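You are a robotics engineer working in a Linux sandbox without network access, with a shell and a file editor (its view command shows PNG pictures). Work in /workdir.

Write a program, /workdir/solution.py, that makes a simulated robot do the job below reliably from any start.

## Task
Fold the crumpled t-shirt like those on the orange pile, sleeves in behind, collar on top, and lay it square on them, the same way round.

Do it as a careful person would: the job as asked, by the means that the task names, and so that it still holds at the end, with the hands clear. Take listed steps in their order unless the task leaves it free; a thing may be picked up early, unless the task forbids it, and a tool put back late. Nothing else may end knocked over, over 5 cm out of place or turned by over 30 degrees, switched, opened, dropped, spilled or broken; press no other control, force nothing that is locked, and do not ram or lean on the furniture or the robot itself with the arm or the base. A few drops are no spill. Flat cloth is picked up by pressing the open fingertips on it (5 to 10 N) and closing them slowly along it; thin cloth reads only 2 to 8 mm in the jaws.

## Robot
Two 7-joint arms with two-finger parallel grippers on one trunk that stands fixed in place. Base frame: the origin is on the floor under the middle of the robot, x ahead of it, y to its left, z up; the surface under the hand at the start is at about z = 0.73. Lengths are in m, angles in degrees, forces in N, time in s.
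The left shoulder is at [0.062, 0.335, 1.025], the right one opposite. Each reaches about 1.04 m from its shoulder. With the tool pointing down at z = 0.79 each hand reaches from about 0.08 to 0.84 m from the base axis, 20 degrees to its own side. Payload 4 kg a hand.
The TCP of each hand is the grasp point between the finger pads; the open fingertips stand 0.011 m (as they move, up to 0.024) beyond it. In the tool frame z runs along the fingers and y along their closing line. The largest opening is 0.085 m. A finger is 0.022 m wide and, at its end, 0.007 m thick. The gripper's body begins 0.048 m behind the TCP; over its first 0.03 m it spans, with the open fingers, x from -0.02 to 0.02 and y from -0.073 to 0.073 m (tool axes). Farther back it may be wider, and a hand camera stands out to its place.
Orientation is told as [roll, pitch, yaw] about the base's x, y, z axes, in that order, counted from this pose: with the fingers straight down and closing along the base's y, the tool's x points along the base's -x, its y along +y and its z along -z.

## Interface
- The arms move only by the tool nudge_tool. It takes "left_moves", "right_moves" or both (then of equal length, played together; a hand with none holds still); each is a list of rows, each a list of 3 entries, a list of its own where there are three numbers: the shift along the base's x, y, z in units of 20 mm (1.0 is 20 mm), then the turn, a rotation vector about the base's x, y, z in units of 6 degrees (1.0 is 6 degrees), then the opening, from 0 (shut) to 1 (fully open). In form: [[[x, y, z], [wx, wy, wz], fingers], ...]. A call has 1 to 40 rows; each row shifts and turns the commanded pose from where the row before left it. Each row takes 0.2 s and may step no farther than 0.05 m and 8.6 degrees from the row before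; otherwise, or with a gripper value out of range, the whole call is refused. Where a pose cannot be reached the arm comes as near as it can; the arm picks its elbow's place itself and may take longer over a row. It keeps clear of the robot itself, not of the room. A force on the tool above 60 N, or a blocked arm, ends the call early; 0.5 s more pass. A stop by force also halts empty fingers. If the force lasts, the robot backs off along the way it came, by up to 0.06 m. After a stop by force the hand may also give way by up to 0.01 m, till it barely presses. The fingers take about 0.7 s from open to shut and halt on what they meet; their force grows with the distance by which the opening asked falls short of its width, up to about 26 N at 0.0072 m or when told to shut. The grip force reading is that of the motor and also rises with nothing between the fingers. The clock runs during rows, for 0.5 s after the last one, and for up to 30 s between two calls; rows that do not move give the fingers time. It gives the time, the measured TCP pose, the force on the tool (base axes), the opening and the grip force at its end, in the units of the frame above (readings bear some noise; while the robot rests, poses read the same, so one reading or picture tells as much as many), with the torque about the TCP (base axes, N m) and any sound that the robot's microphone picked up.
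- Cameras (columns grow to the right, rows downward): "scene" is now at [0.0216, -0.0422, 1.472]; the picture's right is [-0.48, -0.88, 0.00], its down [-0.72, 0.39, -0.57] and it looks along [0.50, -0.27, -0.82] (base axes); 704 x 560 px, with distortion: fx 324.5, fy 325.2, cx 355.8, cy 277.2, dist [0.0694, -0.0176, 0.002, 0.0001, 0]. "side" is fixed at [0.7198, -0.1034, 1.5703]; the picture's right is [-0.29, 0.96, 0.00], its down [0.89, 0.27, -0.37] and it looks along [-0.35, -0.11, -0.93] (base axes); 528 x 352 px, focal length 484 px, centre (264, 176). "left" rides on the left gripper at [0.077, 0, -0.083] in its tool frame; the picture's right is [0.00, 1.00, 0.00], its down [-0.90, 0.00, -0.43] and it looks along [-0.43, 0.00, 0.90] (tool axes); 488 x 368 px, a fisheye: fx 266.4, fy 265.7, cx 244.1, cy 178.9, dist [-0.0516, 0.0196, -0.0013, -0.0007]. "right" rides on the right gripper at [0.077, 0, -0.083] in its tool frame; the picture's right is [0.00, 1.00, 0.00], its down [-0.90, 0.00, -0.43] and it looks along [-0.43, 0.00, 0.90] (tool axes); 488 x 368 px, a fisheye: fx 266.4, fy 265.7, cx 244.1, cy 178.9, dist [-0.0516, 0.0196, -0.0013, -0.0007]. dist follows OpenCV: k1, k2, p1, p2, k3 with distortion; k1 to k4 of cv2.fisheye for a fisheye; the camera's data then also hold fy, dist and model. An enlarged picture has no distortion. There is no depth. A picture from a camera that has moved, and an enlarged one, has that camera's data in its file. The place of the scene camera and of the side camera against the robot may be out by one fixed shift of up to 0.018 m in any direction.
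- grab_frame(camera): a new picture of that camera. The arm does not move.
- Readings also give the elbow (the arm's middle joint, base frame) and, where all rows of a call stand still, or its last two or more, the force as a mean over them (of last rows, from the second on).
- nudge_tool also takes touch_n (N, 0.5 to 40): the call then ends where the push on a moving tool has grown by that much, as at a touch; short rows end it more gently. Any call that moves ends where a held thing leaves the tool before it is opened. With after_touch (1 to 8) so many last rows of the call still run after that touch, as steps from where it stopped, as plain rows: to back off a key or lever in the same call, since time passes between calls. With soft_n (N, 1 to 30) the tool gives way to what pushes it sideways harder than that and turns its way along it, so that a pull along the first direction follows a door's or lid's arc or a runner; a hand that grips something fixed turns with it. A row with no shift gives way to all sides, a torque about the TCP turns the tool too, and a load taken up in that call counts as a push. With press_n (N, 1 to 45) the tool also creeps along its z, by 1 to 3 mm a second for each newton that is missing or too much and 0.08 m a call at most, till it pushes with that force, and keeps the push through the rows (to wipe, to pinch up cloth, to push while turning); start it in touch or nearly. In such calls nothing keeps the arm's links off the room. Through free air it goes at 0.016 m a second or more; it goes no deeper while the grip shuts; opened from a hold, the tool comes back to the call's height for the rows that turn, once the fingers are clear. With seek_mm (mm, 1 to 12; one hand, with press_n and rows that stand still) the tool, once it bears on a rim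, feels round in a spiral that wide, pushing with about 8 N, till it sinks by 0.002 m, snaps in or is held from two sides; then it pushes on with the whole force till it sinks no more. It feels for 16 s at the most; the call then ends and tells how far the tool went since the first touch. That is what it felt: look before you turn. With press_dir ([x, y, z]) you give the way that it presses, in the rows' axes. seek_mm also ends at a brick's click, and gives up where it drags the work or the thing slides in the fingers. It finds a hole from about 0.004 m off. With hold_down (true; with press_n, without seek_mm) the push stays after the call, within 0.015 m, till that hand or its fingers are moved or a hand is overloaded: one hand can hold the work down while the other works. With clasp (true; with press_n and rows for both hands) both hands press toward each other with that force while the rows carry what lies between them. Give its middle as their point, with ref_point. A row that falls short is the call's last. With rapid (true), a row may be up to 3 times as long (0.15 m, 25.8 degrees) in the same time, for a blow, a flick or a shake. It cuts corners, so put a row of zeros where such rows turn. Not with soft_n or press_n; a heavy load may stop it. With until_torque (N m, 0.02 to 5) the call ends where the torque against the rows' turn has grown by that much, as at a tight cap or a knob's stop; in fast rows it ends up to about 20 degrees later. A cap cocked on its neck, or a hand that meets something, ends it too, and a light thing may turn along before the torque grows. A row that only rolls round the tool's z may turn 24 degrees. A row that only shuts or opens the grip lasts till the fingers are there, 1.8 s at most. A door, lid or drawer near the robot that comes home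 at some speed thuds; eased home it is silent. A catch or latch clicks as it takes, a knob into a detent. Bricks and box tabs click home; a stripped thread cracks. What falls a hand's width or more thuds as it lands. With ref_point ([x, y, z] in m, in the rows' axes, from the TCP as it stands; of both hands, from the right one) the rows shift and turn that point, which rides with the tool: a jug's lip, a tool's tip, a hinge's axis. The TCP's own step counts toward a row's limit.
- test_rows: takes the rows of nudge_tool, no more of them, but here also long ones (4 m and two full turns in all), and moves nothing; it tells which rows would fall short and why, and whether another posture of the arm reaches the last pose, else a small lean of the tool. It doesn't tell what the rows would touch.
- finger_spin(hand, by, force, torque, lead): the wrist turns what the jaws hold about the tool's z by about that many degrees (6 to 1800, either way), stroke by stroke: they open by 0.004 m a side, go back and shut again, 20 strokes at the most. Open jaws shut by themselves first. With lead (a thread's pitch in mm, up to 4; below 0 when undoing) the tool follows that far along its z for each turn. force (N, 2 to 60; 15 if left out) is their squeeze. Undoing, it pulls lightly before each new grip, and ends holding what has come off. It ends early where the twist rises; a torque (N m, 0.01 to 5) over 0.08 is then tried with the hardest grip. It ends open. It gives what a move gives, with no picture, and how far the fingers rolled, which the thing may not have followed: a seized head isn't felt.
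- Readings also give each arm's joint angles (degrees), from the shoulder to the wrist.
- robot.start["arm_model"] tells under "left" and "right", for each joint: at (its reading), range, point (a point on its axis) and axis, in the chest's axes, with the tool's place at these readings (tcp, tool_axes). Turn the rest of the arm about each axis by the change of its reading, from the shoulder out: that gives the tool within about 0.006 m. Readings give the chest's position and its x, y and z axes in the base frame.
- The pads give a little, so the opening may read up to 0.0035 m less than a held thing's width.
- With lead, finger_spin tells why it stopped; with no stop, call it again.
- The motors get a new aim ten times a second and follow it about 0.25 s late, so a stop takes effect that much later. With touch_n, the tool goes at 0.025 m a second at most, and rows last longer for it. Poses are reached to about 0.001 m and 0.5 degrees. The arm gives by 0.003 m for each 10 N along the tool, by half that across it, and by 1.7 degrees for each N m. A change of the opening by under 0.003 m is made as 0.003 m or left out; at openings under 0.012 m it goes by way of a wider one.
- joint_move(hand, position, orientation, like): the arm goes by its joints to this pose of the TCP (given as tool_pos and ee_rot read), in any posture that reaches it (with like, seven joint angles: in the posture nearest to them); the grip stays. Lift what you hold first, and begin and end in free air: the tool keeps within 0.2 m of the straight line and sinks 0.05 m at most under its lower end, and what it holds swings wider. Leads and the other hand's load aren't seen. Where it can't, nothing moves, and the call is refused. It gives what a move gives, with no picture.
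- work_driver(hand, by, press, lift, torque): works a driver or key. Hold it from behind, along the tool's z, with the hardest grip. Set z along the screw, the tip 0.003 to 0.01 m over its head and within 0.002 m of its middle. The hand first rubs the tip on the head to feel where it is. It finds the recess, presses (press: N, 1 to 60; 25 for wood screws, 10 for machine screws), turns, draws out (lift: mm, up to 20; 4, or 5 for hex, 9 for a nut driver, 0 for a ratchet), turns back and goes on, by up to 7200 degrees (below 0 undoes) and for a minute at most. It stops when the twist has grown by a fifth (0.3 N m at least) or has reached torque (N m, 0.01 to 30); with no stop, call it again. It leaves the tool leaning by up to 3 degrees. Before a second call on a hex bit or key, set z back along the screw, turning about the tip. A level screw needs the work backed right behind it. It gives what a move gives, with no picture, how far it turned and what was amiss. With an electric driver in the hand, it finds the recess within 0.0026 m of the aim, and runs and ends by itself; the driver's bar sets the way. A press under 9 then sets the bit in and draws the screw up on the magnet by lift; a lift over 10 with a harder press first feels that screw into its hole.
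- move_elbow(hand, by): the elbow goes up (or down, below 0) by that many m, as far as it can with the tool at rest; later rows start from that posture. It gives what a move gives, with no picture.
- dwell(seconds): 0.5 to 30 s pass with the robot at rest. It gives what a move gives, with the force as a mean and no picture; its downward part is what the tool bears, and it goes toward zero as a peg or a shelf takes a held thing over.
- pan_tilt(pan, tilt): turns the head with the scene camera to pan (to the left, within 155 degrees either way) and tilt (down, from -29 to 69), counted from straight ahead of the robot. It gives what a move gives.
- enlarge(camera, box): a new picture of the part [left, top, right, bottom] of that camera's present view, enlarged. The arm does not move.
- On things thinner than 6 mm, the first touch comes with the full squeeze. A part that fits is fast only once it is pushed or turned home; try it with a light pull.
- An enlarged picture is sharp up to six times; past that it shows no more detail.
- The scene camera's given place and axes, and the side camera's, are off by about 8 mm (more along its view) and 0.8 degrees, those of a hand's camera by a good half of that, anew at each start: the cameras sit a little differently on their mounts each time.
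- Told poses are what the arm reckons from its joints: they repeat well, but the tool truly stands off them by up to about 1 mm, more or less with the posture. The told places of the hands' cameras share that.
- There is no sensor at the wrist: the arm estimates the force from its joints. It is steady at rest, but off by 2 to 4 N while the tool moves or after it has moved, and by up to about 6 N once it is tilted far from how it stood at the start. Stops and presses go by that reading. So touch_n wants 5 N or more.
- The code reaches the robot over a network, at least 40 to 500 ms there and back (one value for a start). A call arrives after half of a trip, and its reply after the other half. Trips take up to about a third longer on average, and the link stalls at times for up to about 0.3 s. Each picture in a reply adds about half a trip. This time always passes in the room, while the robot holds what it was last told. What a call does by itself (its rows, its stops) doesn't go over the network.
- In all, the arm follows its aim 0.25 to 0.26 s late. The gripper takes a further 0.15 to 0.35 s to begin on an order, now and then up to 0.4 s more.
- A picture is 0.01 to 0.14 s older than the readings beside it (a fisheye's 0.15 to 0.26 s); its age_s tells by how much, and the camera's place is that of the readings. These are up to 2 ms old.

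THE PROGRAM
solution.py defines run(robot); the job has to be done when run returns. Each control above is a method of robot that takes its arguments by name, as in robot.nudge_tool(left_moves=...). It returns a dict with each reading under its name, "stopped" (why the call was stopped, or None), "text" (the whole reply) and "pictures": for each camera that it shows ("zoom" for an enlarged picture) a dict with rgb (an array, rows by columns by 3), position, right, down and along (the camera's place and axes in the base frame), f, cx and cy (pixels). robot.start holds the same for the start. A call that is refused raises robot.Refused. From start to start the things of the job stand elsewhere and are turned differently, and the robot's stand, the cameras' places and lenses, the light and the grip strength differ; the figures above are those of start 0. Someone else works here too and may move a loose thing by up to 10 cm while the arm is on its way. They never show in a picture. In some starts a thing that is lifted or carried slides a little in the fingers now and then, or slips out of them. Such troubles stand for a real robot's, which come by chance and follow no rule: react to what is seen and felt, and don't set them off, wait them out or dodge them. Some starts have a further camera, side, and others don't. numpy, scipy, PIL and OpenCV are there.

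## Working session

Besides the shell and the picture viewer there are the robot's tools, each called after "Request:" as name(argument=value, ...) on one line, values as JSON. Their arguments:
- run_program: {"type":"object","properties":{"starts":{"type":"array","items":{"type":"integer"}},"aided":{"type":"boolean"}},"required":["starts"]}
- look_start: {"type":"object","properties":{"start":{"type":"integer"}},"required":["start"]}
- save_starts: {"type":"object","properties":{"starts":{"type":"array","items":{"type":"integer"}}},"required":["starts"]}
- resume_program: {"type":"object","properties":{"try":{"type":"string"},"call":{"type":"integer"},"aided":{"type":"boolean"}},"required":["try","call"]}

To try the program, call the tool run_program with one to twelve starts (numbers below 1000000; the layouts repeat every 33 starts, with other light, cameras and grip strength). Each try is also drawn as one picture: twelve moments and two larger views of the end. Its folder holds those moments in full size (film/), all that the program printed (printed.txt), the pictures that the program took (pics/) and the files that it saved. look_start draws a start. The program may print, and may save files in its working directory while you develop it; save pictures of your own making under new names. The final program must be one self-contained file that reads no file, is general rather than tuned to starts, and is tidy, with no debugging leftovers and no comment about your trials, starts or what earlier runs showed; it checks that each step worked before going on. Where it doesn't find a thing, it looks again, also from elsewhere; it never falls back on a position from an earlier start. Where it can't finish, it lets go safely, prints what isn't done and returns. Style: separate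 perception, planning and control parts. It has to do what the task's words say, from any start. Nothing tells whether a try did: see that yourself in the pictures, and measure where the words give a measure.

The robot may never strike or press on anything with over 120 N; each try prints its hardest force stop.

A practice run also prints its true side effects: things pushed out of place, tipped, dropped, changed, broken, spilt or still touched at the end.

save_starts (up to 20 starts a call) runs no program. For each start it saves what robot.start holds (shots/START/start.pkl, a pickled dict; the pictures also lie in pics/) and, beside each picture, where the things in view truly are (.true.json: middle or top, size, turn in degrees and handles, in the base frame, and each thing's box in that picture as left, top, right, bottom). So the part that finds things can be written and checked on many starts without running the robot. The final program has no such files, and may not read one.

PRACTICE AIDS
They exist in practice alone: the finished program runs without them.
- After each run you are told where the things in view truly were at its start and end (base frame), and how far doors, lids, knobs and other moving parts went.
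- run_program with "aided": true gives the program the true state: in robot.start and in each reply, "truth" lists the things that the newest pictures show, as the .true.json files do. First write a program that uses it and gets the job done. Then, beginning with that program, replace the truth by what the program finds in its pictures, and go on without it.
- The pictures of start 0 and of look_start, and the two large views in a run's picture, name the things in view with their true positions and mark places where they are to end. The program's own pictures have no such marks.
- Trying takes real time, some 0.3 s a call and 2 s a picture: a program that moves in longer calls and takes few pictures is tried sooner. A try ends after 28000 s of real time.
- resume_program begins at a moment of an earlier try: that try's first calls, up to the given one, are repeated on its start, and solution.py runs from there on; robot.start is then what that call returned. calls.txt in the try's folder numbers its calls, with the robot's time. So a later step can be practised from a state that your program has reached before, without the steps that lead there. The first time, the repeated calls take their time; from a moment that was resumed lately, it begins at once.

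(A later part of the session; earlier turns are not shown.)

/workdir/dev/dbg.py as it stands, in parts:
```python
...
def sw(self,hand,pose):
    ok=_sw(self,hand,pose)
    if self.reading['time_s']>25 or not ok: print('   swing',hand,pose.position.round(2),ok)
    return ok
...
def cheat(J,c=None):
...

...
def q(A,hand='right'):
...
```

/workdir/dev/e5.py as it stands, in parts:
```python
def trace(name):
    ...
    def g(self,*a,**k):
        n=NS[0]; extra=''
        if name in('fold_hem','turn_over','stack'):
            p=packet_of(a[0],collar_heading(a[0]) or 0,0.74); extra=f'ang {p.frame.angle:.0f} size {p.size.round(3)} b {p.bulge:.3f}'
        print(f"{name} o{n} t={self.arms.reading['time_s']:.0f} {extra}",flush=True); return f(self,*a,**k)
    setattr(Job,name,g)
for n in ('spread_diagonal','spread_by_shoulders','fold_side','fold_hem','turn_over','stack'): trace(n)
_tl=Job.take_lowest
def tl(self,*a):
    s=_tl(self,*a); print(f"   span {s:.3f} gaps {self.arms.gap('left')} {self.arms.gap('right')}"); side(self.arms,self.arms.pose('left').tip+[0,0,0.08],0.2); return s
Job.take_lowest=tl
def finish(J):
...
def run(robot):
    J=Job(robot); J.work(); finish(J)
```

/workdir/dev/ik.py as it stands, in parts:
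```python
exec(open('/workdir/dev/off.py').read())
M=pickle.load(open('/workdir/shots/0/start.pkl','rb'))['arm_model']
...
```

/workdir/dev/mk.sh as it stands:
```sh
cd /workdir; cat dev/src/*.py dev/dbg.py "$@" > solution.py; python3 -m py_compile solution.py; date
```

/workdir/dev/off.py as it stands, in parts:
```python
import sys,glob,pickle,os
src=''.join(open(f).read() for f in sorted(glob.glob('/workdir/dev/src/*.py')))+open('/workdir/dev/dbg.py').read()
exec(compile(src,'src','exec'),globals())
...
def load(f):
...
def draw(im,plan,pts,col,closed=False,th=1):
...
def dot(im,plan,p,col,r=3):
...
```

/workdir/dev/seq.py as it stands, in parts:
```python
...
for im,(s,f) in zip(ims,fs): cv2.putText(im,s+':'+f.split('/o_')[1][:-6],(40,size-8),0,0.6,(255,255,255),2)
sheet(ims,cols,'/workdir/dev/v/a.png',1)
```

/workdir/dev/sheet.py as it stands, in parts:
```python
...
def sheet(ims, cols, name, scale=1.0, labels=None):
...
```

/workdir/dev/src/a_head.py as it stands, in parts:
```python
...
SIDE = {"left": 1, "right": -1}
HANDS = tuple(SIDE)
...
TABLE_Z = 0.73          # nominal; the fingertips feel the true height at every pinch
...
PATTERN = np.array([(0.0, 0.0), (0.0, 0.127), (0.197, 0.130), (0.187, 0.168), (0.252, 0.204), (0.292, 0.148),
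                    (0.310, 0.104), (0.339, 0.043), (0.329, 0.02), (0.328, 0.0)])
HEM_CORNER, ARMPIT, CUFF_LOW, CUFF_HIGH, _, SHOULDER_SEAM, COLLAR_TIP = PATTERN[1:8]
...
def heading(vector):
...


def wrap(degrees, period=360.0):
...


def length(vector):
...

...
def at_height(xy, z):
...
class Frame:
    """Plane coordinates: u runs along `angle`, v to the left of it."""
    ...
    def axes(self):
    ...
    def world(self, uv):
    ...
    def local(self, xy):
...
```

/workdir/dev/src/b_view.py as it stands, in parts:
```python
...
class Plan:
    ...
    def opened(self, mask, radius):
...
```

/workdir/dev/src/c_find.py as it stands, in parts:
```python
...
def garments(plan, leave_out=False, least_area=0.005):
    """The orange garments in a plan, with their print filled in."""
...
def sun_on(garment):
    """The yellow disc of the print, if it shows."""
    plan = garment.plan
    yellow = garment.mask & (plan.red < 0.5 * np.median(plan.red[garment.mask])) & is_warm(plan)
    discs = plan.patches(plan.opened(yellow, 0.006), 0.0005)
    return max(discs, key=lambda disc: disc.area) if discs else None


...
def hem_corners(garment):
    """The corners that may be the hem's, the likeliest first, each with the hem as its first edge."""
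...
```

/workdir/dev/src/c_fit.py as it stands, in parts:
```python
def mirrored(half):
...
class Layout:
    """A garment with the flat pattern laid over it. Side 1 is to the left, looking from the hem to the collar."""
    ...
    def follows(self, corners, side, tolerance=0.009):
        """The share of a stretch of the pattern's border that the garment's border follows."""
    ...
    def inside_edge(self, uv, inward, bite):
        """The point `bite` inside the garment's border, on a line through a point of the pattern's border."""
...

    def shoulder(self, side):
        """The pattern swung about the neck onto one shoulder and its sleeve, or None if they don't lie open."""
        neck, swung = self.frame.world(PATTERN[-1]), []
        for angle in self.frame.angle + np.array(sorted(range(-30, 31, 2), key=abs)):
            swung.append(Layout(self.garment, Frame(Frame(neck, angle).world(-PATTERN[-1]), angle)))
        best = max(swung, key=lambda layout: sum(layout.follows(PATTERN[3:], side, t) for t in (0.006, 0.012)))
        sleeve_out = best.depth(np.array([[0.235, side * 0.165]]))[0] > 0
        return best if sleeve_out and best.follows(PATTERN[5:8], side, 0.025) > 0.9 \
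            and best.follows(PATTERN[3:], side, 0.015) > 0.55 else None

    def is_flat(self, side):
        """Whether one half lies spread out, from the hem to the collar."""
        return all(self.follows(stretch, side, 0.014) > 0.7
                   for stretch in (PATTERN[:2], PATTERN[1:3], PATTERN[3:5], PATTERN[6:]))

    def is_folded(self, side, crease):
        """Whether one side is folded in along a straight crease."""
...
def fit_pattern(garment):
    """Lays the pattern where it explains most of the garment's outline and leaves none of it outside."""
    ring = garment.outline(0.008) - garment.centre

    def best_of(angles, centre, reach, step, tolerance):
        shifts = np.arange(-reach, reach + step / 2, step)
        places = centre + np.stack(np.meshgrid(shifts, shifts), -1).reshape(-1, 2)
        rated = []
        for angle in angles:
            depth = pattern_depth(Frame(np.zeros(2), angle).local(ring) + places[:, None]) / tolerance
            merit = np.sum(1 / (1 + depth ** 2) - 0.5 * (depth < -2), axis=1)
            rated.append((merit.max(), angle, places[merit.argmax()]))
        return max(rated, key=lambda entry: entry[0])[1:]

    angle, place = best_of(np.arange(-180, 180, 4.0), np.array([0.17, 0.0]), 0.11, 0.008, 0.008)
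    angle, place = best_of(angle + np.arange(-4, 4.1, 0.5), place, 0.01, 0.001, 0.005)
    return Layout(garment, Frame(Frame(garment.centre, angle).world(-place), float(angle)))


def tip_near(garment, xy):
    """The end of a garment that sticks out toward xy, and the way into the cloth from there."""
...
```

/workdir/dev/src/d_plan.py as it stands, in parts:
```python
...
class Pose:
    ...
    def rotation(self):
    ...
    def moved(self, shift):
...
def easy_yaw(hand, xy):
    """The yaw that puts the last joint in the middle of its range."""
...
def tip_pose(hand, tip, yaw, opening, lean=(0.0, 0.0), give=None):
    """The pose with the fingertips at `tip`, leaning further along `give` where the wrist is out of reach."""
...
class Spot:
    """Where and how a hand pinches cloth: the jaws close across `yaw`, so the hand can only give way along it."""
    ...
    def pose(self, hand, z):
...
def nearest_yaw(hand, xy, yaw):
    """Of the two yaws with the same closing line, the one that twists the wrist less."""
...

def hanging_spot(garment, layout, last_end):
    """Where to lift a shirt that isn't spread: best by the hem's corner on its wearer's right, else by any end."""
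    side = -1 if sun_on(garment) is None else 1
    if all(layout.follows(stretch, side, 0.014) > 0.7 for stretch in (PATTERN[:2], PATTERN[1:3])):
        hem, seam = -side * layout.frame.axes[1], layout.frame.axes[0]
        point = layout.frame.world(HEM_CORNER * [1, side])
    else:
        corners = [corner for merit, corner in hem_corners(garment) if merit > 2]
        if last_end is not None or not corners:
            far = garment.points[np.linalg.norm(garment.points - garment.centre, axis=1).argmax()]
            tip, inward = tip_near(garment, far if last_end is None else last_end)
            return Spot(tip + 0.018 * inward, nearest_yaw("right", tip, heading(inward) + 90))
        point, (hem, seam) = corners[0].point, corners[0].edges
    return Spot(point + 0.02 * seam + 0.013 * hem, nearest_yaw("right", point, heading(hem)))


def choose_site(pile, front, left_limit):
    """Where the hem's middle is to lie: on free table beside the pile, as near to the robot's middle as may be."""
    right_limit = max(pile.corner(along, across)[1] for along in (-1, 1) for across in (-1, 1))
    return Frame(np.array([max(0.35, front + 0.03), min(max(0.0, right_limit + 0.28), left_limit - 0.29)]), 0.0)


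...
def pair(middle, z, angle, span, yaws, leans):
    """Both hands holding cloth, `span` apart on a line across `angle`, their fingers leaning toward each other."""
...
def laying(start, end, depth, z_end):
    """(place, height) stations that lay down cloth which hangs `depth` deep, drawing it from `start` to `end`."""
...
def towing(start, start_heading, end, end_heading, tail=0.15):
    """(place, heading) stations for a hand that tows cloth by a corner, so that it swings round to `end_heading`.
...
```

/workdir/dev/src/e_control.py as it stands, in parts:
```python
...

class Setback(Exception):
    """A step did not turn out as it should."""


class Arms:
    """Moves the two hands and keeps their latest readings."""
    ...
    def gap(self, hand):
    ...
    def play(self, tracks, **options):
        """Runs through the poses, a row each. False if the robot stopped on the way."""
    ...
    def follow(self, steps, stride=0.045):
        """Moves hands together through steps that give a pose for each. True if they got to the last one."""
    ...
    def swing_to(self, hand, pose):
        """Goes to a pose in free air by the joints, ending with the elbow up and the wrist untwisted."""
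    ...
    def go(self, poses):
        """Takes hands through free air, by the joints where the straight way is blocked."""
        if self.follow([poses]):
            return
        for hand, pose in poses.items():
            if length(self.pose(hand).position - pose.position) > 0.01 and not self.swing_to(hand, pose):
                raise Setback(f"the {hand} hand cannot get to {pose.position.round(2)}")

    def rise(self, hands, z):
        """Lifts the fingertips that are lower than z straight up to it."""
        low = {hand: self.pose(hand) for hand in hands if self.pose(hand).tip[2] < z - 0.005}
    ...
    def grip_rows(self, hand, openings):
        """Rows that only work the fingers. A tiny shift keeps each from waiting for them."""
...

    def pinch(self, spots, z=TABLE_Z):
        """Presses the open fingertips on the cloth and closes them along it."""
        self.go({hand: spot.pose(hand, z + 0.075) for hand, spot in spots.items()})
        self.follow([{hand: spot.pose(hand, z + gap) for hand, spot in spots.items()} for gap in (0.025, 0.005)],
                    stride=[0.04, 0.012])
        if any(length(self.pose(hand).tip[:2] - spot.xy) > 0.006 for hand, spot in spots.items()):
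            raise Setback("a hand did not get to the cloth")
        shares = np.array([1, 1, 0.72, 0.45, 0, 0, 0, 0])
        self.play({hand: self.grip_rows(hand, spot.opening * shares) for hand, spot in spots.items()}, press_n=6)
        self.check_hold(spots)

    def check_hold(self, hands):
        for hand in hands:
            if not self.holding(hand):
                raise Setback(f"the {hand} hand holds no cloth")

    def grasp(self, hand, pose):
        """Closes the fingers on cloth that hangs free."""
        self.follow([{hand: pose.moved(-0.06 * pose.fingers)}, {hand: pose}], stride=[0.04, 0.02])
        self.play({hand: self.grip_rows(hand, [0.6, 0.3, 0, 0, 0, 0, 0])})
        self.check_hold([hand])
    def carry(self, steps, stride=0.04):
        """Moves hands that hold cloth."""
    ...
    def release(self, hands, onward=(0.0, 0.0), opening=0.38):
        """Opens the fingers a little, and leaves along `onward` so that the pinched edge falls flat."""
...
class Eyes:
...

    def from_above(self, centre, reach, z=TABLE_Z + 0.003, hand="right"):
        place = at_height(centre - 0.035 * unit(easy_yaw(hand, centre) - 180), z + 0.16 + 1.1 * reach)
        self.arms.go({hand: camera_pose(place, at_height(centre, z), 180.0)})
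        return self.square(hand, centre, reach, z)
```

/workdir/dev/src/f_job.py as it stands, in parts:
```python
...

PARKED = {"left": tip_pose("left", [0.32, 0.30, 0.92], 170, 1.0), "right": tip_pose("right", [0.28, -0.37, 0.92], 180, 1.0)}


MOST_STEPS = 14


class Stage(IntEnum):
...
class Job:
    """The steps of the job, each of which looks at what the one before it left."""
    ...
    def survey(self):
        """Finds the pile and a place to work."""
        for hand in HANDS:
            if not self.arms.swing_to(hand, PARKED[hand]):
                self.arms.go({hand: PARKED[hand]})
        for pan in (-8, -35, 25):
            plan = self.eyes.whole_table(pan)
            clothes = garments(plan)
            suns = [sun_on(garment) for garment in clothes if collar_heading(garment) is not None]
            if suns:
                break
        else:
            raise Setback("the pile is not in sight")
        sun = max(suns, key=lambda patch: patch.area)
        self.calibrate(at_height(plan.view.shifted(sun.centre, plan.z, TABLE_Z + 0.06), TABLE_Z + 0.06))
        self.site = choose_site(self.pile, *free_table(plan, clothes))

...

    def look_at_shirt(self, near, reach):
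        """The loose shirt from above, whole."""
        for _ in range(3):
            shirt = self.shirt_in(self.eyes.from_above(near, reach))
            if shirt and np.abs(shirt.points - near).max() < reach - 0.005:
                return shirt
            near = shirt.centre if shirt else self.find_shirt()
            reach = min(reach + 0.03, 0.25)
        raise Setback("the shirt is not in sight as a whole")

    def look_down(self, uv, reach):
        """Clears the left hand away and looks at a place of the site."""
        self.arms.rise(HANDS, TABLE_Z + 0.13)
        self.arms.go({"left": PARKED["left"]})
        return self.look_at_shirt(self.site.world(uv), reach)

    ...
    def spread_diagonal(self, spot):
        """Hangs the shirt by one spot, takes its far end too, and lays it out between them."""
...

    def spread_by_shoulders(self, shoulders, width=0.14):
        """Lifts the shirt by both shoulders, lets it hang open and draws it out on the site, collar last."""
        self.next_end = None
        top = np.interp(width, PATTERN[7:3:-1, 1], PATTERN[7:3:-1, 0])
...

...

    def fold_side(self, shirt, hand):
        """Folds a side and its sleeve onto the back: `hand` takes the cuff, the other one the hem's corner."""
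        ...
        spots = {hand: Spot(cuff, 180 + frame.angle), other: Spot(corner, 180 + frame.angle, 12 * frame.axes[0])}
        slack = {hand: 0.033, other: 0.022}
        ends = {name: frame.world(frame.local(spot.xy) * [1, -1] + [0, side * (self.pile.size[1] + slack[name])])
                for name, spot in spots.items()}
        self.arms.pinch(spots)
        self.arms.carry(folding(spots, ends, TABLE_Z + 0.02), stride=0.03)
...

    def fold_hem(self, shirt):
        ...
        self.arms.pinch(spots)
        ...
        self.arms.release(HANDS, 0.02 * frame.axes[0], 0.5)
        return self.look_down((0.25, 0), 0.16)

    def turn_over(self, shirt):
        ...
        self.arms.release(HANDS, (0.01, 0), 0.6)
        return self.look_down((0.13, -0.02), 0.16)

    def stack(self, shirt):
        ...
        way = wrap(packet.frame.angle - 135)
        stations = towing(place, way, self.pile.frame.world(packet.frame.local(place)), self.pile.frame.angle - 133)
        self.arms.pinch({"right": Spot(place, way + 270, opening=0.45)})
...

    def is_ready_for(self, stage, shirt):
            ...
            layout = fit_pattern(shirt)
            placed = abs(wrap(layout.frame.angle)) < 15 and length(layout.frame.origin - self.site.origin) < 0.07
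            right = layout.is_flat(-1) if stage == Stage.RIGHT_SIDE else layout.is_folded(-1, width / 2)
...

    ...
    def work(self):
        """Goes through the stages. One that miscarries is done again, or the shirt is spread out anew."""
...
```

```bash
cd /workdir && head -4 runs/032_start8/printed.txt; tail -22 runs/032_start8/printed.txt; python3 - <<'E'
import pickle
for s in range(0,33):
    d=pickle.load(open(f'shots/{s}/start.pkl','rb')); print(s,d['right_joint angles'][:3],d['right_elbow'][1],d['right_tool_pos'][1],d['left_joint angles'][2],end=' | ' if s%2==0 else '\n')
E
```

```text
start [0.45, -0.57, 1.04] yaw 0 q [-12, 22, 30, 81, -11, 80, -138] el [0.22, -0.37, 1.41]
park [0.28, -0.37, 0.94] yaw 180 q [-32, -3, -20, 131, -2, 52, 13] el [0.03, -0.32, 1.44]
look [0.44, -0.02, 1.06] yaw 180 q [15, 22, -44, 85, 27, 70, -63] el [0.21, -0.3, 1.42]
t0 [0.55, 0.05, 0.9] yaw 316 q [16, 62, -64, 55, 52, 87, 72] el [0.42, -0.24, 1.23]
low [0.4, -0.2, 0.9] yaw 200 q [-13, 25, -45, 113, 22, 51, -23] el [0.22, -0.38, 1.41]
look [0.44, -0.02, 1.06] yaw 180 q [16, 21, -41, 86, 26, 68, -61] el [0.2, -0.3, 1.42]
t0 [0.55, 0.05, 0.9] yaw 315 q [17, 61, -60, 56, 49, 85, 72] el [0.41, -0.23, 1.24]
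t 1 [0.69, -0.01, 0.9] yaw 271 q [16, 66, -53, 34, 48, 86, 49] el [0.43, -0.24, 1.2]
t 7 [0.74, -0.15, 0.9] yaw 228 q [3, 64, -48, 36, 44, 84, 18] el [0.44, -0.31, 1.21]
t 13 [0.73, -0.28, 0.9] yaw 197 q [-7, 64, -46, 36, 40, 89, -1] el [0.43, -0.38, 1.21]
t 19 [0.65, -0.39, 0.9] yaw 166 q [-25, 52, -44, 64, 35, 76, -29] el [0.36, -0.48, 1.29]
t 25 [0.54, -0.45, 0.9] yaw 137 q [-39, 39, -41, 88, 28, 63, -52] el [0.26, -0.5, 1.35]
look [0.44, -0.02, 1.06] yaw 180 q [8, 25, -56, 86, 34, 72, -68] el [0.23, -0.31, 1.41]
low [0.4, -0.2, 0.9] yaw 150 q [-15, 26, -48, 113, 24, 51, -76] el [0.23, -0.38, 1.41]
hook 45 [0.44, -0.14, 1.3] yaw 252 q [-14, 22, -81, 48, 34, 111, 25] el [0.21, -0.38, 1.42]
hook -45 [0.44, -0.14, 1.3] yaw 162 q [-9, 17, -61, 48, 22, 108, -58] el [0.18, -0.36, 1.43]
hook -135 [0.44, -0.14, 1.3] yaw 72 q [-2, 14, -44, 48, 13, 106, -142] el [0.15, -0.34, 1.44]
low [0.4, -0.2, 0.9] yaw 200 q [-22, 31, -60, 113, 33, 55, -35] el [0.25, -0.42, 1.39]
up [0.4, -0.2, 0.9] yaw 200 q [9, 19, -14, 114, 6, 48, -7] el [0.19, -0.31, 1.42] 95.2 time_s: 95.2
left_tool_pos: [0.3199, 0.3001, 0.9438]
left_ee_rot: [0.0, 0.1, 170.1]
left_wrist_force: [-0.9, -0.7, 0.7]
left_torque: [0.04, -0.09, 0.11]
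left_finger_gap: 0.0851
left_finger_force: 0.0

0 [31.9, 22.3, 66.2] -0.2499 -0.4299 -20.2 | 1 [37.2, 34.4, 62.0] -0.1909 -0.3252 -17.1
2 [24.8, 20.0, 53.3] -0.2751 -0.4252 -18.7 | 3 [32.9, 22.3, 66.1] -0.2481 -0.4198 -32.0
4 [27.4, 26.2, 63.8] -0.2499 -0.4397 -23.9 | 5 [29.9, 25.4, 52.8] -0.2451 -0.3578 -25.6
6 [1.5, 33.8, 46.0] -0.331 -0.5412 -1.3 | 7 [-2.6, 17.9, -18.8] -0.3409 -0.2475 -30.4
8 [-11.6, 22.5, 30.0] -0.369 -0.5692 -15.9 | 9 [-131.8, -39.1, -67.4] -0.1228 -0.4133 -24.5
10 [-2.3, 17.3, -16.5] -0.3411 -0.2565 -33.7 | 11 [40.6, 26.0, 65.7] -0.2132 -0.3551 -29.6
12 [36.9, 29.9, 70.5] -0.2078 -0.3794 -6.0 | 13 [26.6, 23.8, 50.6] -0.2591 -0.3894 -31.4
14 [29.1, 31.3, 64.0] -0.2291 -0.3912 -5.9 | 15 [33.4, 27.8, 65.2] -0.227 -0.3998 -2.0
16 [37.1, 28.0, 76.6] -0.2161 -0.4135 -9.0 | 17 [7.3, 9.3, 37.3] -0.3281 -0.4791 -3.9
18 [39.3, 21.2, 57.0] -0.2368 -0.3358 -25.4 | 19 [53.7, 22.2, 68.0] -0.203 -0.2857 -38.6
20 [28.8, 20.5, 57.8] -0.264 -0.4085 -22.1 | 21 [7.9, 22.0, 50.0] -0.315 -0.5149 -18.8
22 [30.3, 30.0, 47.6] -0.2279 -0.3223 -22.0 | 23 [32.8, 22.8, 68.3] -0.2459 -0.431 -22.2
24 [-6.5, 16.7, -18.0] -0.3491 -0.2784 -31.5 | 25 [10.3, 21.0, 45.7] -0.3099 -0.4895 -8.0
26 [-10.0, 28.6, 31.5] -0.372 -0.5707 2.1 | 27 [30.8, 30.0, 49.7] -0.227 -0.3291 -32.9
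28 [22.5, 24.2, 53.3] -0.27 -0.4325 -1.7 | 29 [31.1, 33.1, 65.1] -0.217 -0.384 -20.5
30 [35.0, 22.2, 75.3] -0.2441 -0.4409 -12.8 | 31 [-105.2, -32.9, -70.7] -0.1019 -0.3134 3.5
32 [-102.3, -30.5, -62.7] -0.115 -0.3412 2.8 | 
```

```bash
cd /workdir && cat > dev/e6.py <<'E'
def run(robot):
    J=Job(robot); A=J.arms; cheat(J,[0.61,-0.386,0.78]); S=J.site
    for h in HANDS: A.swing_to(h,PARKED[h])
    def jm(p,q3):
        az=easy_yaw('right',p.position)-180
        A.reading=robot.joint_move(hand='right',position=p.position.tolist(),orientation=p.rotation.as_euler('xyz',degrees=True).tolist(),like=[az+q3*0.5,45,q3,70,-q3*0.7,70,p.yaw-az-180+q3*0.4]); print('jm',A.reading['time_s'],q(A))
    st=towing(np.array([0.55,0.05]),45,np.array([0.535,-0.45]),-133)
    P=[tip_pose('right',at_height(xy,0.88),w+270,0) for xy,w in st]
    jm(P[0],45)
    A.play({'right':[A.pose('right')]*10}); print('idle',q(A))
    for k in range(1,30,6):
        A.follow([{'right':p} for p in P[k:k+6]],0.03); print('t',k,A.reading['time_s'],q(A))
    jm(P[12],-40)
    for k in range(13,30,6):
        A.reading=robot.move_elbow(hand='right',by=0.2); print('up',A.reading['time_s'],q(A))
        A.follow([{'right':p} for p in P[k:k+6]],0.03); print('t',k,q(A))
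    A.play({'right':A.grip_rows('right',[0.5]*10)}); print('grip',q(A))
    A.rise(['right'],1.05); print('rise',q(A))
    A.follow([{'right':A.pose('right').moved([0,0.03,0])}],0.003); print('slow',q(A))
E
sh dev/mk.sh dev/e6.py
```

```text
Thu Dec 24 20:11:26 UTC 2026
```

Request:
run_program(starts=[8], aided=true)

```text
start 8: the program ran to its end; ended at 53 s after 19 calls; force stops 0; side effects: none; picture: runs/033_start8/film.png
truly, at the start (base frame, m): crumpled t-shirt middle [0.571, -0.248, 0.75], its own corners (two of the hem, then the upper outer ends) [[0.612, -0.355, 0.732], [0.529, -0.265, 0.731], [0.583, -0.182, 0.731], [0.647, -0.27, 0.737]], the middle of its top edge [0.584, -0.293, 0.742], 26% lying open; folded orange t-shirt middle [0.56, -0.536, 0.78], turned -90.0 degrees; folded orange t-shirt middle [0.565, -0.532, 0.76], turned -89.0 degrees; folded orange t-shirt middle [0.558, -0.54, 0.74], turned -91.0 degrees; red peg middle [0.55, 0.187, 0.774], turned -90.0 degrees; red peg middle [0.51, 0.187, 0.774], turned -90.0 degrees; red peg middle [0.59, 0.187, 0.774], turned -90.0 degrees; red peg middle [0.47, 0.187, 0.774], turned -90.0 degrees; red peg middle [0.63, 0.187, 0.774], turned -90.0 degrees; red peg middle [0.67, 0.187, 0.774], turned -90.0 degrees
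truly, at the end (base frame, m): crumpled t-shirt middle [0.571, -0.248, 0.75], its own corners (two of the hem, then the upper outer ends) [[0.612, -0.355, 0.732], [0.529, -0.265, 0.731], [0.583, -0.182, 0.731], [0.647, -0.27, 0.737]], the middle of its top edge [0.584, -0.293, 0.742], 26% lying open; red peg middle [0.47, 0.187, 0.774], turned -90.0 degrees; red peg middle [0.51, 0.187, 0.774], turned -90.0 degrees; red peg middle [0.55, 0.187, 0.774], turned -90.0 degrees; folded orange t-shirt middle [0.56, -0.536, 0.78], turned -90.0 degrees; folded orange t-shirt middle [0.565, -0.532, 0.76], turned -89.0 degrees; red peg middle [0.59, 0.187, 0.774], turned -90.0 degrees; folded orange t-shirt middle [0.558, -0.54, 0.74], turned -91.0 degrees; red peg middle [0.63, 0.187, 0.774], turned -90.0 degrees; red peg middle [0.67, 0.187, 0.774], turned -90.0 degrees
jm 21.5 [0.55, 0.05, 0.9] yaw 315 q [53, 52, 37, 58, -29, 78, 114] el [0.27, -0.07, 1.28]
idle [0.55, 0.05, 0.9] yaw 315 q [53, 52, 37, 58, -29, 78, 114] el [0.27, -0.07, 1.28]
t 1 26.5 [0.69, -0.01, 0.9] yaw 271 q [38, 62, 43, 36, -38, 84, 76] el [0.36, -0.1, 1.22]
t 7 28.6 [0.74, -0.15, 0.9] yaw 228 q [28, 62, 48, 39, -43, 84, 48] el [0.39, -0.16, 1.22]
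t 13 30.6 [0.73, -0.28, 0.9] yaw 197 q [19, 62, 52, 40, -44, 90, 28] el [0.42, -0.22, 1.22]
t 19 32.5 [0.65, -0.39, 0.9] yaw 166 q [19, 55, 59, 66, -45, 82, 19] el [0.39, -0.23, 1.26]
t 25 34.0 [0.54, -0.45, 0.9] yaw 137 q [24, 47, 69, 92, -46, 73, 10] el [0.35, -0.21, 1.31]
jm 38.2 [0.74, -0.15, 0.9] yaw 228 q [13, 59, -8, 38, 7, 78, 30] el [0.41, -0.26, 1.24]
up 39.1 [0.74, -0.15, 0.9] yaw 228 q [13, 59, -8, 38, 7, 78, 30] el [0.41, -0.26, 1.24]
t 13 [0.73, -0.28, 0.9] yaw 197 q [3, 58, -4, 38, 3, 84, 11] el [0.42, -0.31, 1.25]
up 41.7 [0.73, -0.28, 0.9] yaw 197 q [3, 58, -4, 38, 3, 84, 11] el [0.42, -0.31, 1.25]
t 19 [0.65, -0.39, 0.9] yaw 166 q [-5, 46, 2, 64, -2, 70, -7] el [0.36, -0.36, 1.32]
up 44.4 [0.65, -0.39, 0.9] yaw 166 q [-5, 46, 2, 64, -2, 71, -7] el [0.36, -0.36, 1.32]
t 25 [0.53, -0.45, 0.9] yaw 137 q [-8, 32, 9, 91, -6, 57, -24] el [0.28, -0.37, 1.38]
grip [0.54, -0.45, 0.9] yaw 137 q [-8, 32, 10, 91, -6, 58, -24] el [0.28, -0.37, 1.38]
rise [0.53, -0.45, 1.07] yaw 137 q [-8, 24, 11, 70, -4, 86, -25] el [0.23, -0.36, 1.41]
slow [0.53, -0.42, 1.07] yaw 137 q [-5, 24, 10, 72, -4, 85, -29] el [0.23, -0.35, 1.41]
```

```bash
cd /workdir
python3 - <<'E'
p='dev/src/c_fit.py'; s=open(p).read()
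a=s.index('    def shoulder(self, side):'); b=s.index('    def is_flat(self, side):')
s=s[:a]+'''    def swung(self, side):
        """The pattern turned about the neck onto one shoulder, which may lie askew."""
        neck, angles = self.frame.world(PATTERN[-1]), self.frame.angle + np.array(sorted(range(-30, 31, 2), key=abs))
        layouts = [Layout(self.garment, Frame(Frame(neck, angle).world(-PATTERN[-1]), angle)) for angle in angles]
        return max(layouts, key=lambda layout: sum(layout.follows(PATTERN[4:], side, t) for t in (0.006, 0.012)))

    def shows_hem(self, side):
        """Whether a corner of the hem lies open, with the side seam above it."""
        return self.follows(PATTERN[:2], side, 0.014) > 0.7 and self.follows(PATTERN[1:3], side, 0.014) > 0.7

'''+s[b:]
s=s.replace('''        return all(self.follows(stretch, side, 0.014) > 0.7
                   for stretch in (PATTERN[:2], PATTERN[1:3], PATTERN[3:5], PATTERN[6:]))''','''        return (self.shows_hem(side) and self.follows(PATTERN[3:5], side, 0.022) > 0.7
                and self.follows(PATTERN[6:], side, 0.014) > 0.7)''')
open(p,'w').write(s)

p='dev/src/d_plan.py'; s=open(p).read()
a=s.index('def hanging_spot'); b=s.index('def choose_site')
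s=s[:a]+'''def hanging_spot(layout, last_end):
    """Where to lift a shirt that isn't spread: best by the hem's corner on its wearer's right, else by any end."""
    garment, frame = layout.garment, layout.frame
    side = -1 if sun_on(garment) is None else 1
    corners = [corner for merit, corner in hem_corners(garment) if merit > 2]
    if layout.shows_hem(side):
        point, hem, seam = frame.world(HEM_CORNER * [1, side]), -side * frame.axes[1], frame.axes[0]
    elif corners and last_end is None:
        point, (hem, seam) = corners[0].point, corners[0].edges
    else:
        seams = [s for s in (side, -side) if layout.follows(PATTERN[1:5], s, 0.014) > 0.6]
        if seams:
            last_end = frame.world(HEM_CORNER * [1, seams[0]])
        elif last_end is None:
            last_end = garment.points[np.linalg.norm(garment.points - garment.centre, axis=1).argmax()]
        tip, inward = tip_near(garment, last_end)
        return Spot(tip + 0.018 * inward, nearest_yaw("right", tip, heading(inward) + 90))
    return Spot(point + 0.02 * seam + 0.013 * hem, nearest_yaw("right", point, heading(hem)))


def shoulder_hold(layout, side):
    """The outermost good hold on a shoulder that lies open, as (place, its u and v on the pattern); or None."""
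    layout = layout.swung(side)
    for width in (0.14, 0.12, 0.1):
        edge = [(np.interp(v, PATTERN[7:3:-1, 1], PATTERN[7:3:-1, 0]), v) for v in (0.045, width, width + 0.015)]
        if layout.follows(edge, side, 0.016) > 0.9:
            uv = np.array([edge[1][0], side * width])
            return layout.inside_edge(uv, np.array([-1.0, 0]), 0.012), uv - [0.03, 0]
    return None


def upper_holds(layout):
    """For each hand a hold on its shoulder; where only one half shows, the other hand takes the cuff. Or None."""
    holds = {hand: shoulder_hold(layout, side) for hand, side in SIDE.items()}
    whole = [hand for hand, side in SIDE.items() if holds[hand] and layout.follows(PATTERN[2:8], side, 0.014) > 0.6]
    if not whole:
        return None
    for hand, side in SIDE.items():
        if holds[hand] is None:
            far = layout.frame.world(HEM_CORNER * [1, -side])
            end = layout.garment.points[np.linalg.norm(layout.garment.points - far, axis=1).argmax()]
            tip, inward = tip_near(layout.garment, end)
            if length(tip - far) < 0.36 or side * layout.frame.local(tip)[1] < 0.05:
                return None
            holds[hand] = tip + 0.014 * inward, np.array([0.225, side * 0.175])
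    return holds


'''+s[b:]
open(p,'w').write(s)

p='dev/src/e_control.py'; s=open(p).read()
s=s.replace('''    def pinch(self, spots, z=TABLE_Z):
        """Presses the open fingertips on the cloth and closes them along it."""
        self.go(''','''    def touch(self, spots, z):
        """Brings the fingertips down onto the cloth."""
        self.go(''').replace('''            raise Setback("a hand did not get to the cloth")
''','''            raise Setback("a hand did not get to the cloth")

    def slide(self, spots, ends):
        """Presses the fingertips on the cloth and draws it along the table."""
        self.touch(spots, TABLE_Z)
        poses = {hand: self.pose(hand) for hand in spots}
        shares = np.r_[0, 0, 0, np.linspace(0.05, 1, 10), 1]
        self.play({hand: [pose.moved(at_height((ends[hand] - spots[hand].xy) * share, 0)) for share in shares]
                   for hand, pose in poses.items()}, press_n=5)

    def pinch(self, spots, z=TABLE_Z):
        """Presses the open fingertips on the cloth and closes them along it."""
        self.touch(spots, z)
''')
s=s.replace('''        for hand, pose in poses.items():
            if length(self.pose(hand).position - pose.position) > 0.01 and not self.swing_to(hand, pose):
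                raise Setback(f"the {hand} hand cannot get to {pose.position.round(2)}")
''','''        for hand, pose in poses.items():
            if length(self.pose(hand).position - pose.position) > 0.01:
                self.rise([hand], TABLE_Z + 0.15)
                if not (self.swing_to(hand, READY[hand]) and self.follow([{hand: pose}])):
                    raise Setback(f"the {hand} hand cannot get to {pose.position.round(2)}")
''').replace('''        """Takes hands through free air, by the joints where the straight way is blocked."""''','''        """Takes hands through free air; where the straight way fails, by way of their ready posture."""''')
s=s.replace('''class Setback(Exception):''','''# An arm tends toward the posture that it last swung to. The ready one keeps the right elbow in, off the wall.
READY = {"left": tip_pose("left", [0.36, 0.29, 0.97], 180, 1.0), "right": tip_pose("right", [0.44, -0.2, 0.97], 190, 1.0)}
PARKED = {"left": tip_pose("left", [0.32, 0.3, 0.92], 170, 1.0), "right": tip_pose("right", [0.28, -0.35, 0.92], 180, 1.0)}


class Setback(Exception):''')
open(p,'w').write(s)

p='dev/src/f_job.py'; s=open(p).read()
a=s.index('PARKED = '); b=s.index('MOST_STEPS')
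s=s[:a]+s[b:]
s=s.replace('''        for hand in HANDS:
            if not self.arms.swing_to(hand, PARKED[hand]):
                self.arms.go({hand: PARKED[hand]})
''','''        for hand in HANDS:
            self.arms.follow([{hand: replace(self.arms.pose(hand), position=READY[hand].position)}])
            if not self.arms.swing_to(hand, READY[hand]):
                raise Setback(f"the {hand} arm cannot move")
        self.arms.go(PARKED)
''')
a=s.index('    def spread_by_shoulders'); b=s.index('    def fold_side')
s=s[:a]+'''    def spread_by_shoulders(self, holds):
        """Lifts the shirt by both shoulders, lets it hang open and draws it out beyond the site, collar last."""
        self.next_end = None
        (left, left_uv), (right, right_uv) = holds["left"], holds["right"]
        middle, angle = (left + right) / 2, wrap(heading(left - right) - 90)
        yaws = {hand: nearest_yaw(hand, holds[hand][0], 90 + angle / 2) - angle / 2 for hand in HANDS}
        self.arms.pinch({hand: Spot(holds[hand][0], yaws[hand] + angle) for hand in HANDS})
        (depth, v), span = (left_uv + right_uv) / 2, length(left_uv - right_uv)
        last_angle, leans = wrap(heading(left_uv - right_uv) - 90), dict.fromkeys(HANDS, 0)
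        stations = laying(self.site.world((DRAW - 0.05, v)), self.site.world((DRAW + depth, v)), depth + 0.015,
                          TABLE_Z + 0.014)
        self.arms.carry([pair(middle, TABLE_Z + 0.07, angle, length(left - right), yaws, leans),
                         pair((middle + stations[0][0]) / 2, TABLE_Z + 0.24, angle / 2, span, yaws, leans)]
                        + [pair(place, z, last_angle, span, yaws, leans) for place, z in stations])
        self.arms.release(HANDS, (0.03, 0))
        return self.look_down((DRAW + 0.16, 0), 0.24)

    def draw_by_hem(self, layout):
        """Draws the shirt onto the site by its hem, which unrolls a tucked collar and takes out pleats."""
        frame, spots, ends = layout.frame, {}, {}
        for hand, side in SIDE.items():
            place = layout.inside_edge((0, side * 0.095), np.array([1.0, 0]), 0.022)
            spots[hand], ends[hand] = Spot(place, 180 + frame.angle, opening=0.25), self.site.world(frame.local(place))
        self.arms.slide(spots, ends)
        return self.look_down((0.17, 0), 0.24)

    def spread(self, shirt):
        """One step toward a shirt that lies flat on its face."""
        layout = fit_pattern(shirt)
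        if sun_on(shirt) is None and abs(wrap(layout.frame.angle)) < 70:
            if (layout.shows_hem(1) and layout.shows_hem(-1) and abs(wrap(layout.frame.angle)) < 20
                    and self.site.local(layout.frame.origin)[0] > DRAW / 2):
                return self.draw_by_hem(layout)
            holds = upper_holds(layout)
            if holds and self.shakes < 2:
                self.shakes += 1
                return self.spread_by_shoulders(holds)
        self.shakes = 0
        return self.spread_diagonal(hanging_spot(layout, self.next_end))

'''+s[b:]
s=s.replace("MOST_STEPS = 14\n","MOST_STEPS = 14\nDRAW = 0.11             # how far beyond the site the shirt is laid, to be drawn back by its hem\n")
s=s.replace("slack = {hand: 0.033, other: 0.022}","slack = {hand: 0.028, other: 0.002}")
s=s.replace("self.site.origin) < 0.07","self.site.origin) < DRAW / 2")
s=s.replace('''    def look_at_shirt(self, near, reach):''','''    def look_at_shirt(self, near, reach, z=TABLE_Z + 0.003):''').replace("self.eyes.from_above(near, reach))","self.eyes.from_above(near, reach, z))")
s=s.replace('''    def look_down(self, uv, reach):''','''    def look_down(self, uv, reach, z=TABLE_Z + 0.003):''').replace("self.look_at_shirt(self.site.world(uv), reach)","self.look_at_shirt(self.site.world(uv), reach, z)")
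s=s.replace("self.look_down((0.25, 0), 0.16)","self.look_down((0.25, 0), 0.16, TABLE_Z + 0.012)").replace("self.look_down((0.13, -0.02), 0.16)","self.look_down((0.13, -0.02), 0.16, TABLE_Z + 0.012)")
s=s.replace("self.pile.frame.world(packet.frame.local(place)), self.pile","self.pile.frame.world(packet.frame.local(place) + 0.006),\n                          self.pile")
open(p,'w').write(s)
p='dev/src/e_control.py'; s=open(p).read()
s=s.replace("def from_above(self, centre, reach, z=TABLE_Z + 0.003, hand=\"right\"):","def from_above(self, centre, reach, z, hand=\"right\"):")
open(p,'w').write(s)

p='dev/dbg.py'; s=open(p).read()
s=s.replace("    if self.reading['time_s']>25 or not ok: print('   swing',hand,pose.position.round(2),ok)","    if self.reading['time_s']>30 or not ok: print('   swing',hand,ok,self.reading['time_s'],(self.reading['stopped'] or '')[:90])")
s+='''_play=Arms.play
def play(self,tracks,**o):
    ok=_play(self,tracks,**o); r=self.reading
    miss={h:round(length(self.pose(h).position-t[-1].position),3) for h,t in tracks.items()}
    with open('log.txt','a') as f: f.write(f"{r['time_s']} {o} {miss} L {q(self,'left')} gap {r['left_finger_gap']} F {r['left_wrist_force']} R {q(self)} gap {r['right_finger_gap']} F {r['right_wrist_force']} {r['stopped'] or ''}\\n")
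    if not ok: print('   STOP',r['time_s'],r['stopped'][:100])
    elif max(miss.values())>0.015: print('   short',r['time_s'],miss)
    return ok
Arms.play=play
'''
open(p,'w').write(s)
p='dev/e5.py'; s=open(p).read()
s=s.replace("'spread_by_shoulders',","'spread_by_shoulders','draw_by_hem',")
s=s.replace("        print(f\"{name} o{n}","        if name=='spread_by_shoulders': extra=[round(float(h[1][1]),2) for h in a[0].values()]\n        print(f\"{name.split('_')[-1]} o{n}")
s=s.replace("    J=Job(robot); J.work(); finish(J)","    J=Job(robot)\n    try: J.work(); finish(J)\n    except Setback as e: print('GAVE UP',e)")
s=s.replace("""print(f"   span {s:.3f} gaps {self.arms.gap('left')} {self.arms.gap('right')}"); ""","")
open(p,'w').write(s)
E
cat > dev/dec.py <<'E'
# dec.py run size cols start:a-b ... : what spread() would decide on saved looks
exec(open('/workdir/dev/off.py').read())
size,cols=int(sys.argv[2]),int(sys.argv[3]); ims=[]
for it in sys.argv[4:]:
    s,_,r=it.partition(':')
    for f in sorted(glob.glob(f'/workdir/runs/{sys.argv[1]}_start{s}/o_*sq.pkl')):
        n=int(f.split('/o_')[1][:-6])
        if (r and str(n) not in r.split(',')) or n<5: continue
        p=load(f); g=max(garments(p),key=lambda g:g.area); L=fit_pattern(g); im=p.rgb.copy()
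        draw(im,p,L.frame.world(mirrored(PATTERN)),(0,255,0),True)
        h=upper_holds(L) if sun_on(g) is None and abs(wrap(L.frame.angle))<70 else None
        if h:
            for k in h.values(): dot(im,p,k[0],(0,0,255) if abs(k[1][1])<0.15 else (0,255,255),8)
        dot(im,p,hanging_spot(L,np.array([0.4,-0.3])).xy,(255,0,0),6)
        im=cv2.resize(im,(size,size),interpolation=cv2.INTER_AREA)
        cv2.putText(im,f"{s}:{n} a{L.frame.angle:.0f} hem{int(L.shows_hem(1))}{int(L.shows_hem(-1))} flat{int(L.is_flat(1))}{int(L.is_flat(-1))} f{int(L.is_folded(-1,0.078))}",(4,16),0,0.5,(255,255,0),1); ims.append(im)
sheet(ims,cols,'/workdir/dev/v/a.png',1)
E
python3 dev/dec.py 031 280 7 100 102:23,27,31,43 103 104:9,13,14,24,38,43
```

```text
(no output)
```

View /workdir/dev/v/a.png

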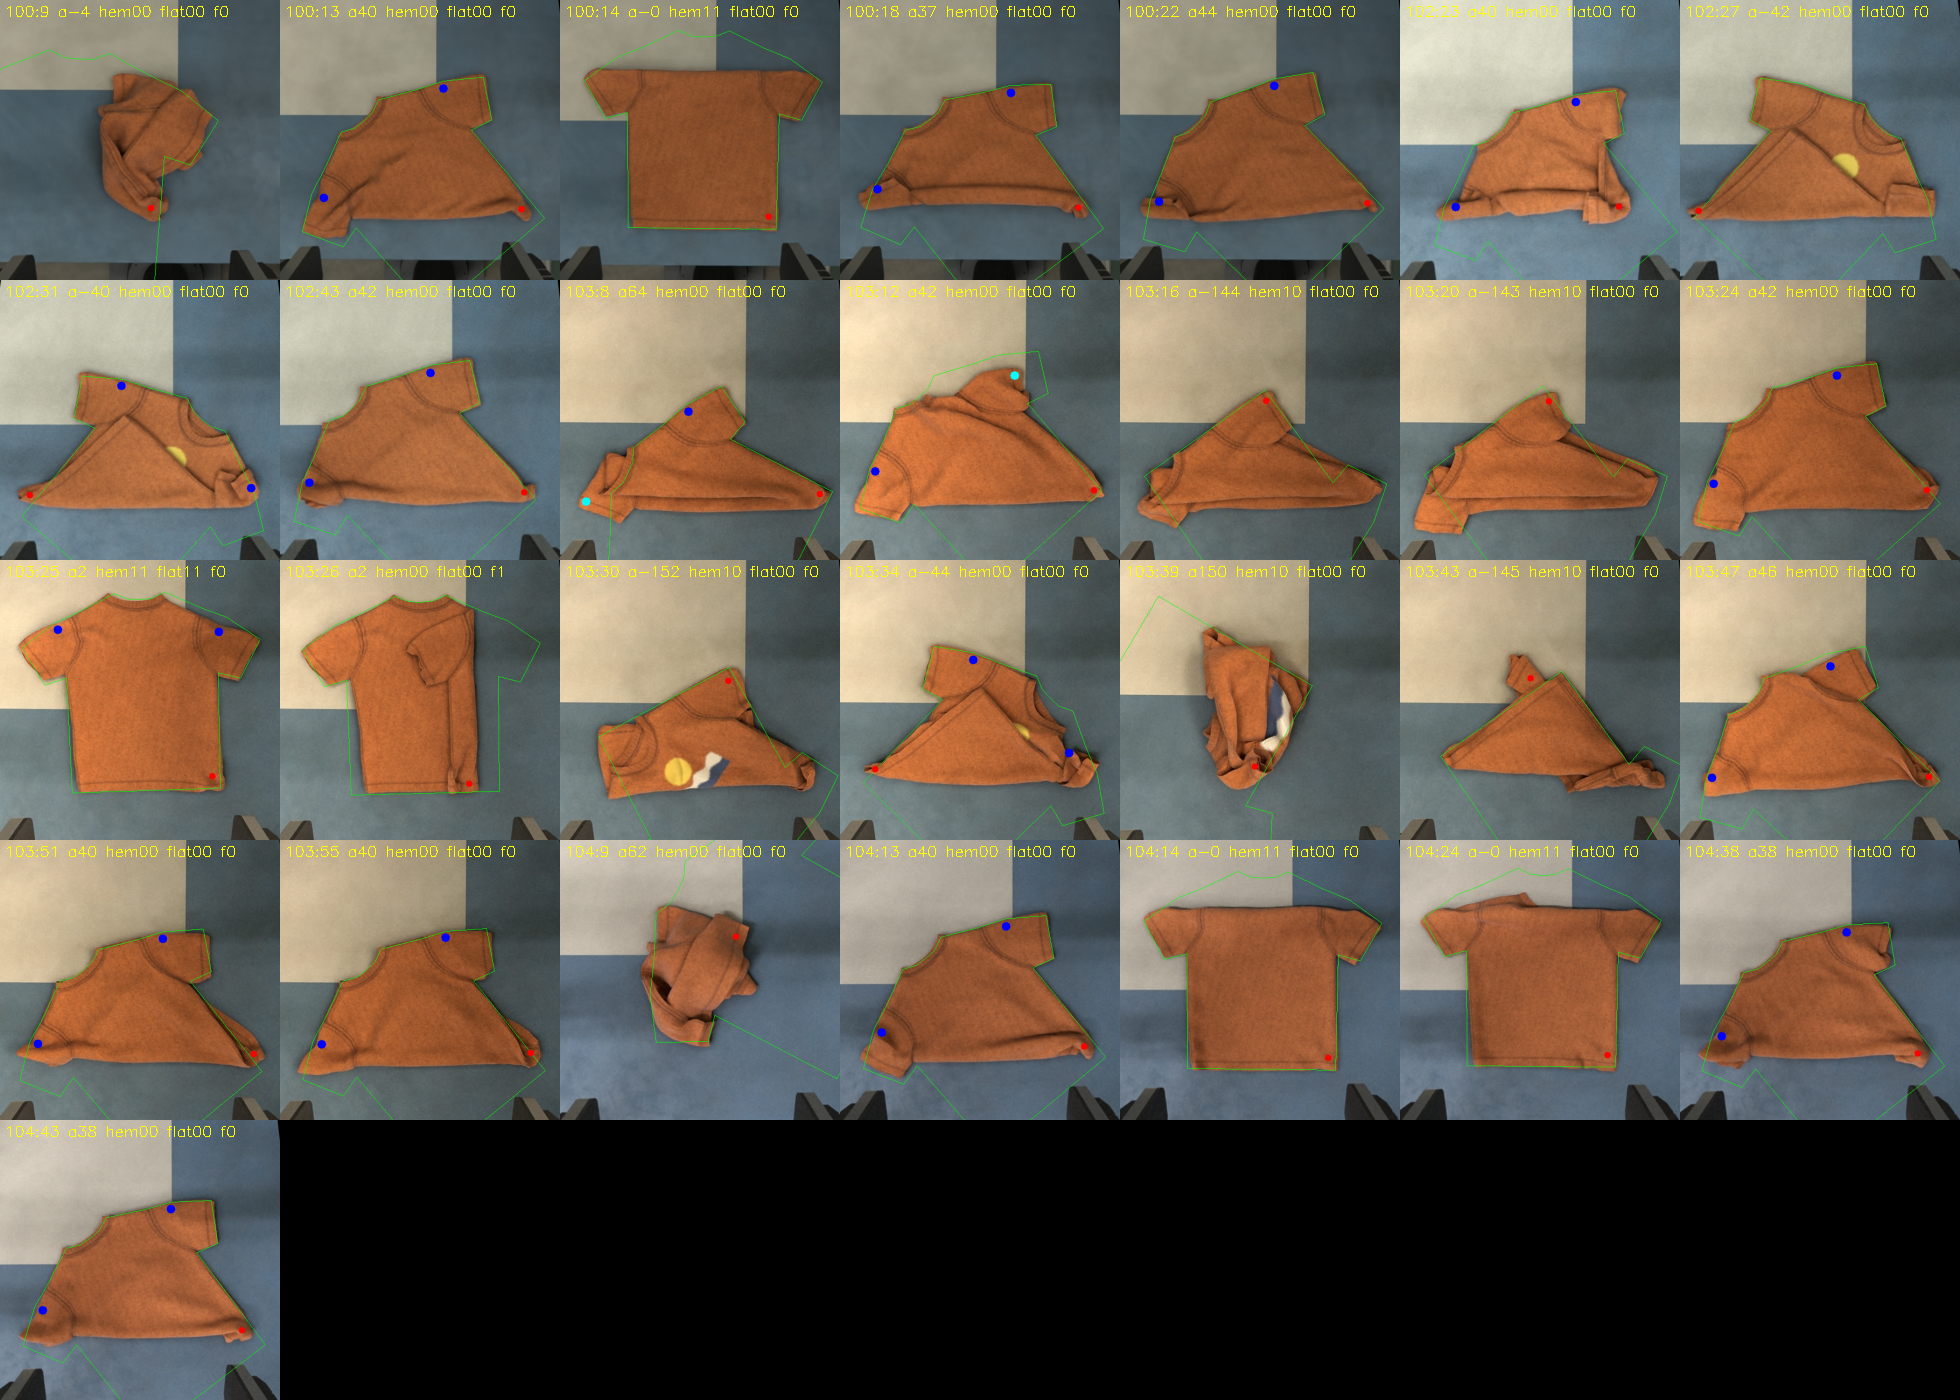

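```bash
cd /workdir && python3 - <<'E'
p='dev/src/c_fit.py'; s=open(p).read()
s=s.replace("np.arange(-180, 180, 4.0)","np.arange(-72, 73, 4.0)")
s=s.replace('''"""Lays the pattern where it explains most of the garment's outline and leaves none of it outside."""''','''"""Lays the pattern, collar away from the robot, where it explains most of the outline and leaves none outside."""''')
s=s.replace("self.follows(PATTERN[1:3], side, 0.014) > 0.7","self.follows(PATTERN[1:3], side, 0.022) > 0.7")
open(p,'w').write(s)
p='dev/src/c_find.py'; s=open(p).read()
s=s.replace("plan.opened(yellow, 0.006), 0.0005)","plan.opened(yellow, 0.005), 0.0002)")
open(p,'w').write(s)
p='dev/src/d_plan.py'; s=open(p).read()
s=s.replace("    if layout.shows_hem(side):\n","    if layout.shows_hem(1) and layout.shows_hem(-1):\n")
open(p,'w').write(s)
p='dev/src/f_job.py'; s=open(p).read()
s=s.replace("if sun_on(shirt) is None and abs(wrap(layout.frame.angle)) < 70:","if sun_on(shirt) is None:")
a=s.index("        slack = {hand: 0.028"); b=s.index("        self.arms.pinch(spots)",a)
s=s[:a]+'''        width = self.pile.size[1]
        travel = {hand: 2 * side * frame.local(cuff)[1] - width - 0.028, other: 2 * HEM_CORNER[1] - width - 0.024}
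        ends = {name: spot.xy + travel[name] * inward @ frame.axes for name, spot in spots.items()}
'''+s[b:]
open(p,'w').write(s)
E
python3 dev/dec.py 031 280 7 103:16,20,26,30,34,43 102:31; sh dev/mk.sh dev/e5.py
```

```text
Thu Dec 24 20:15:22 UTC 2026
```

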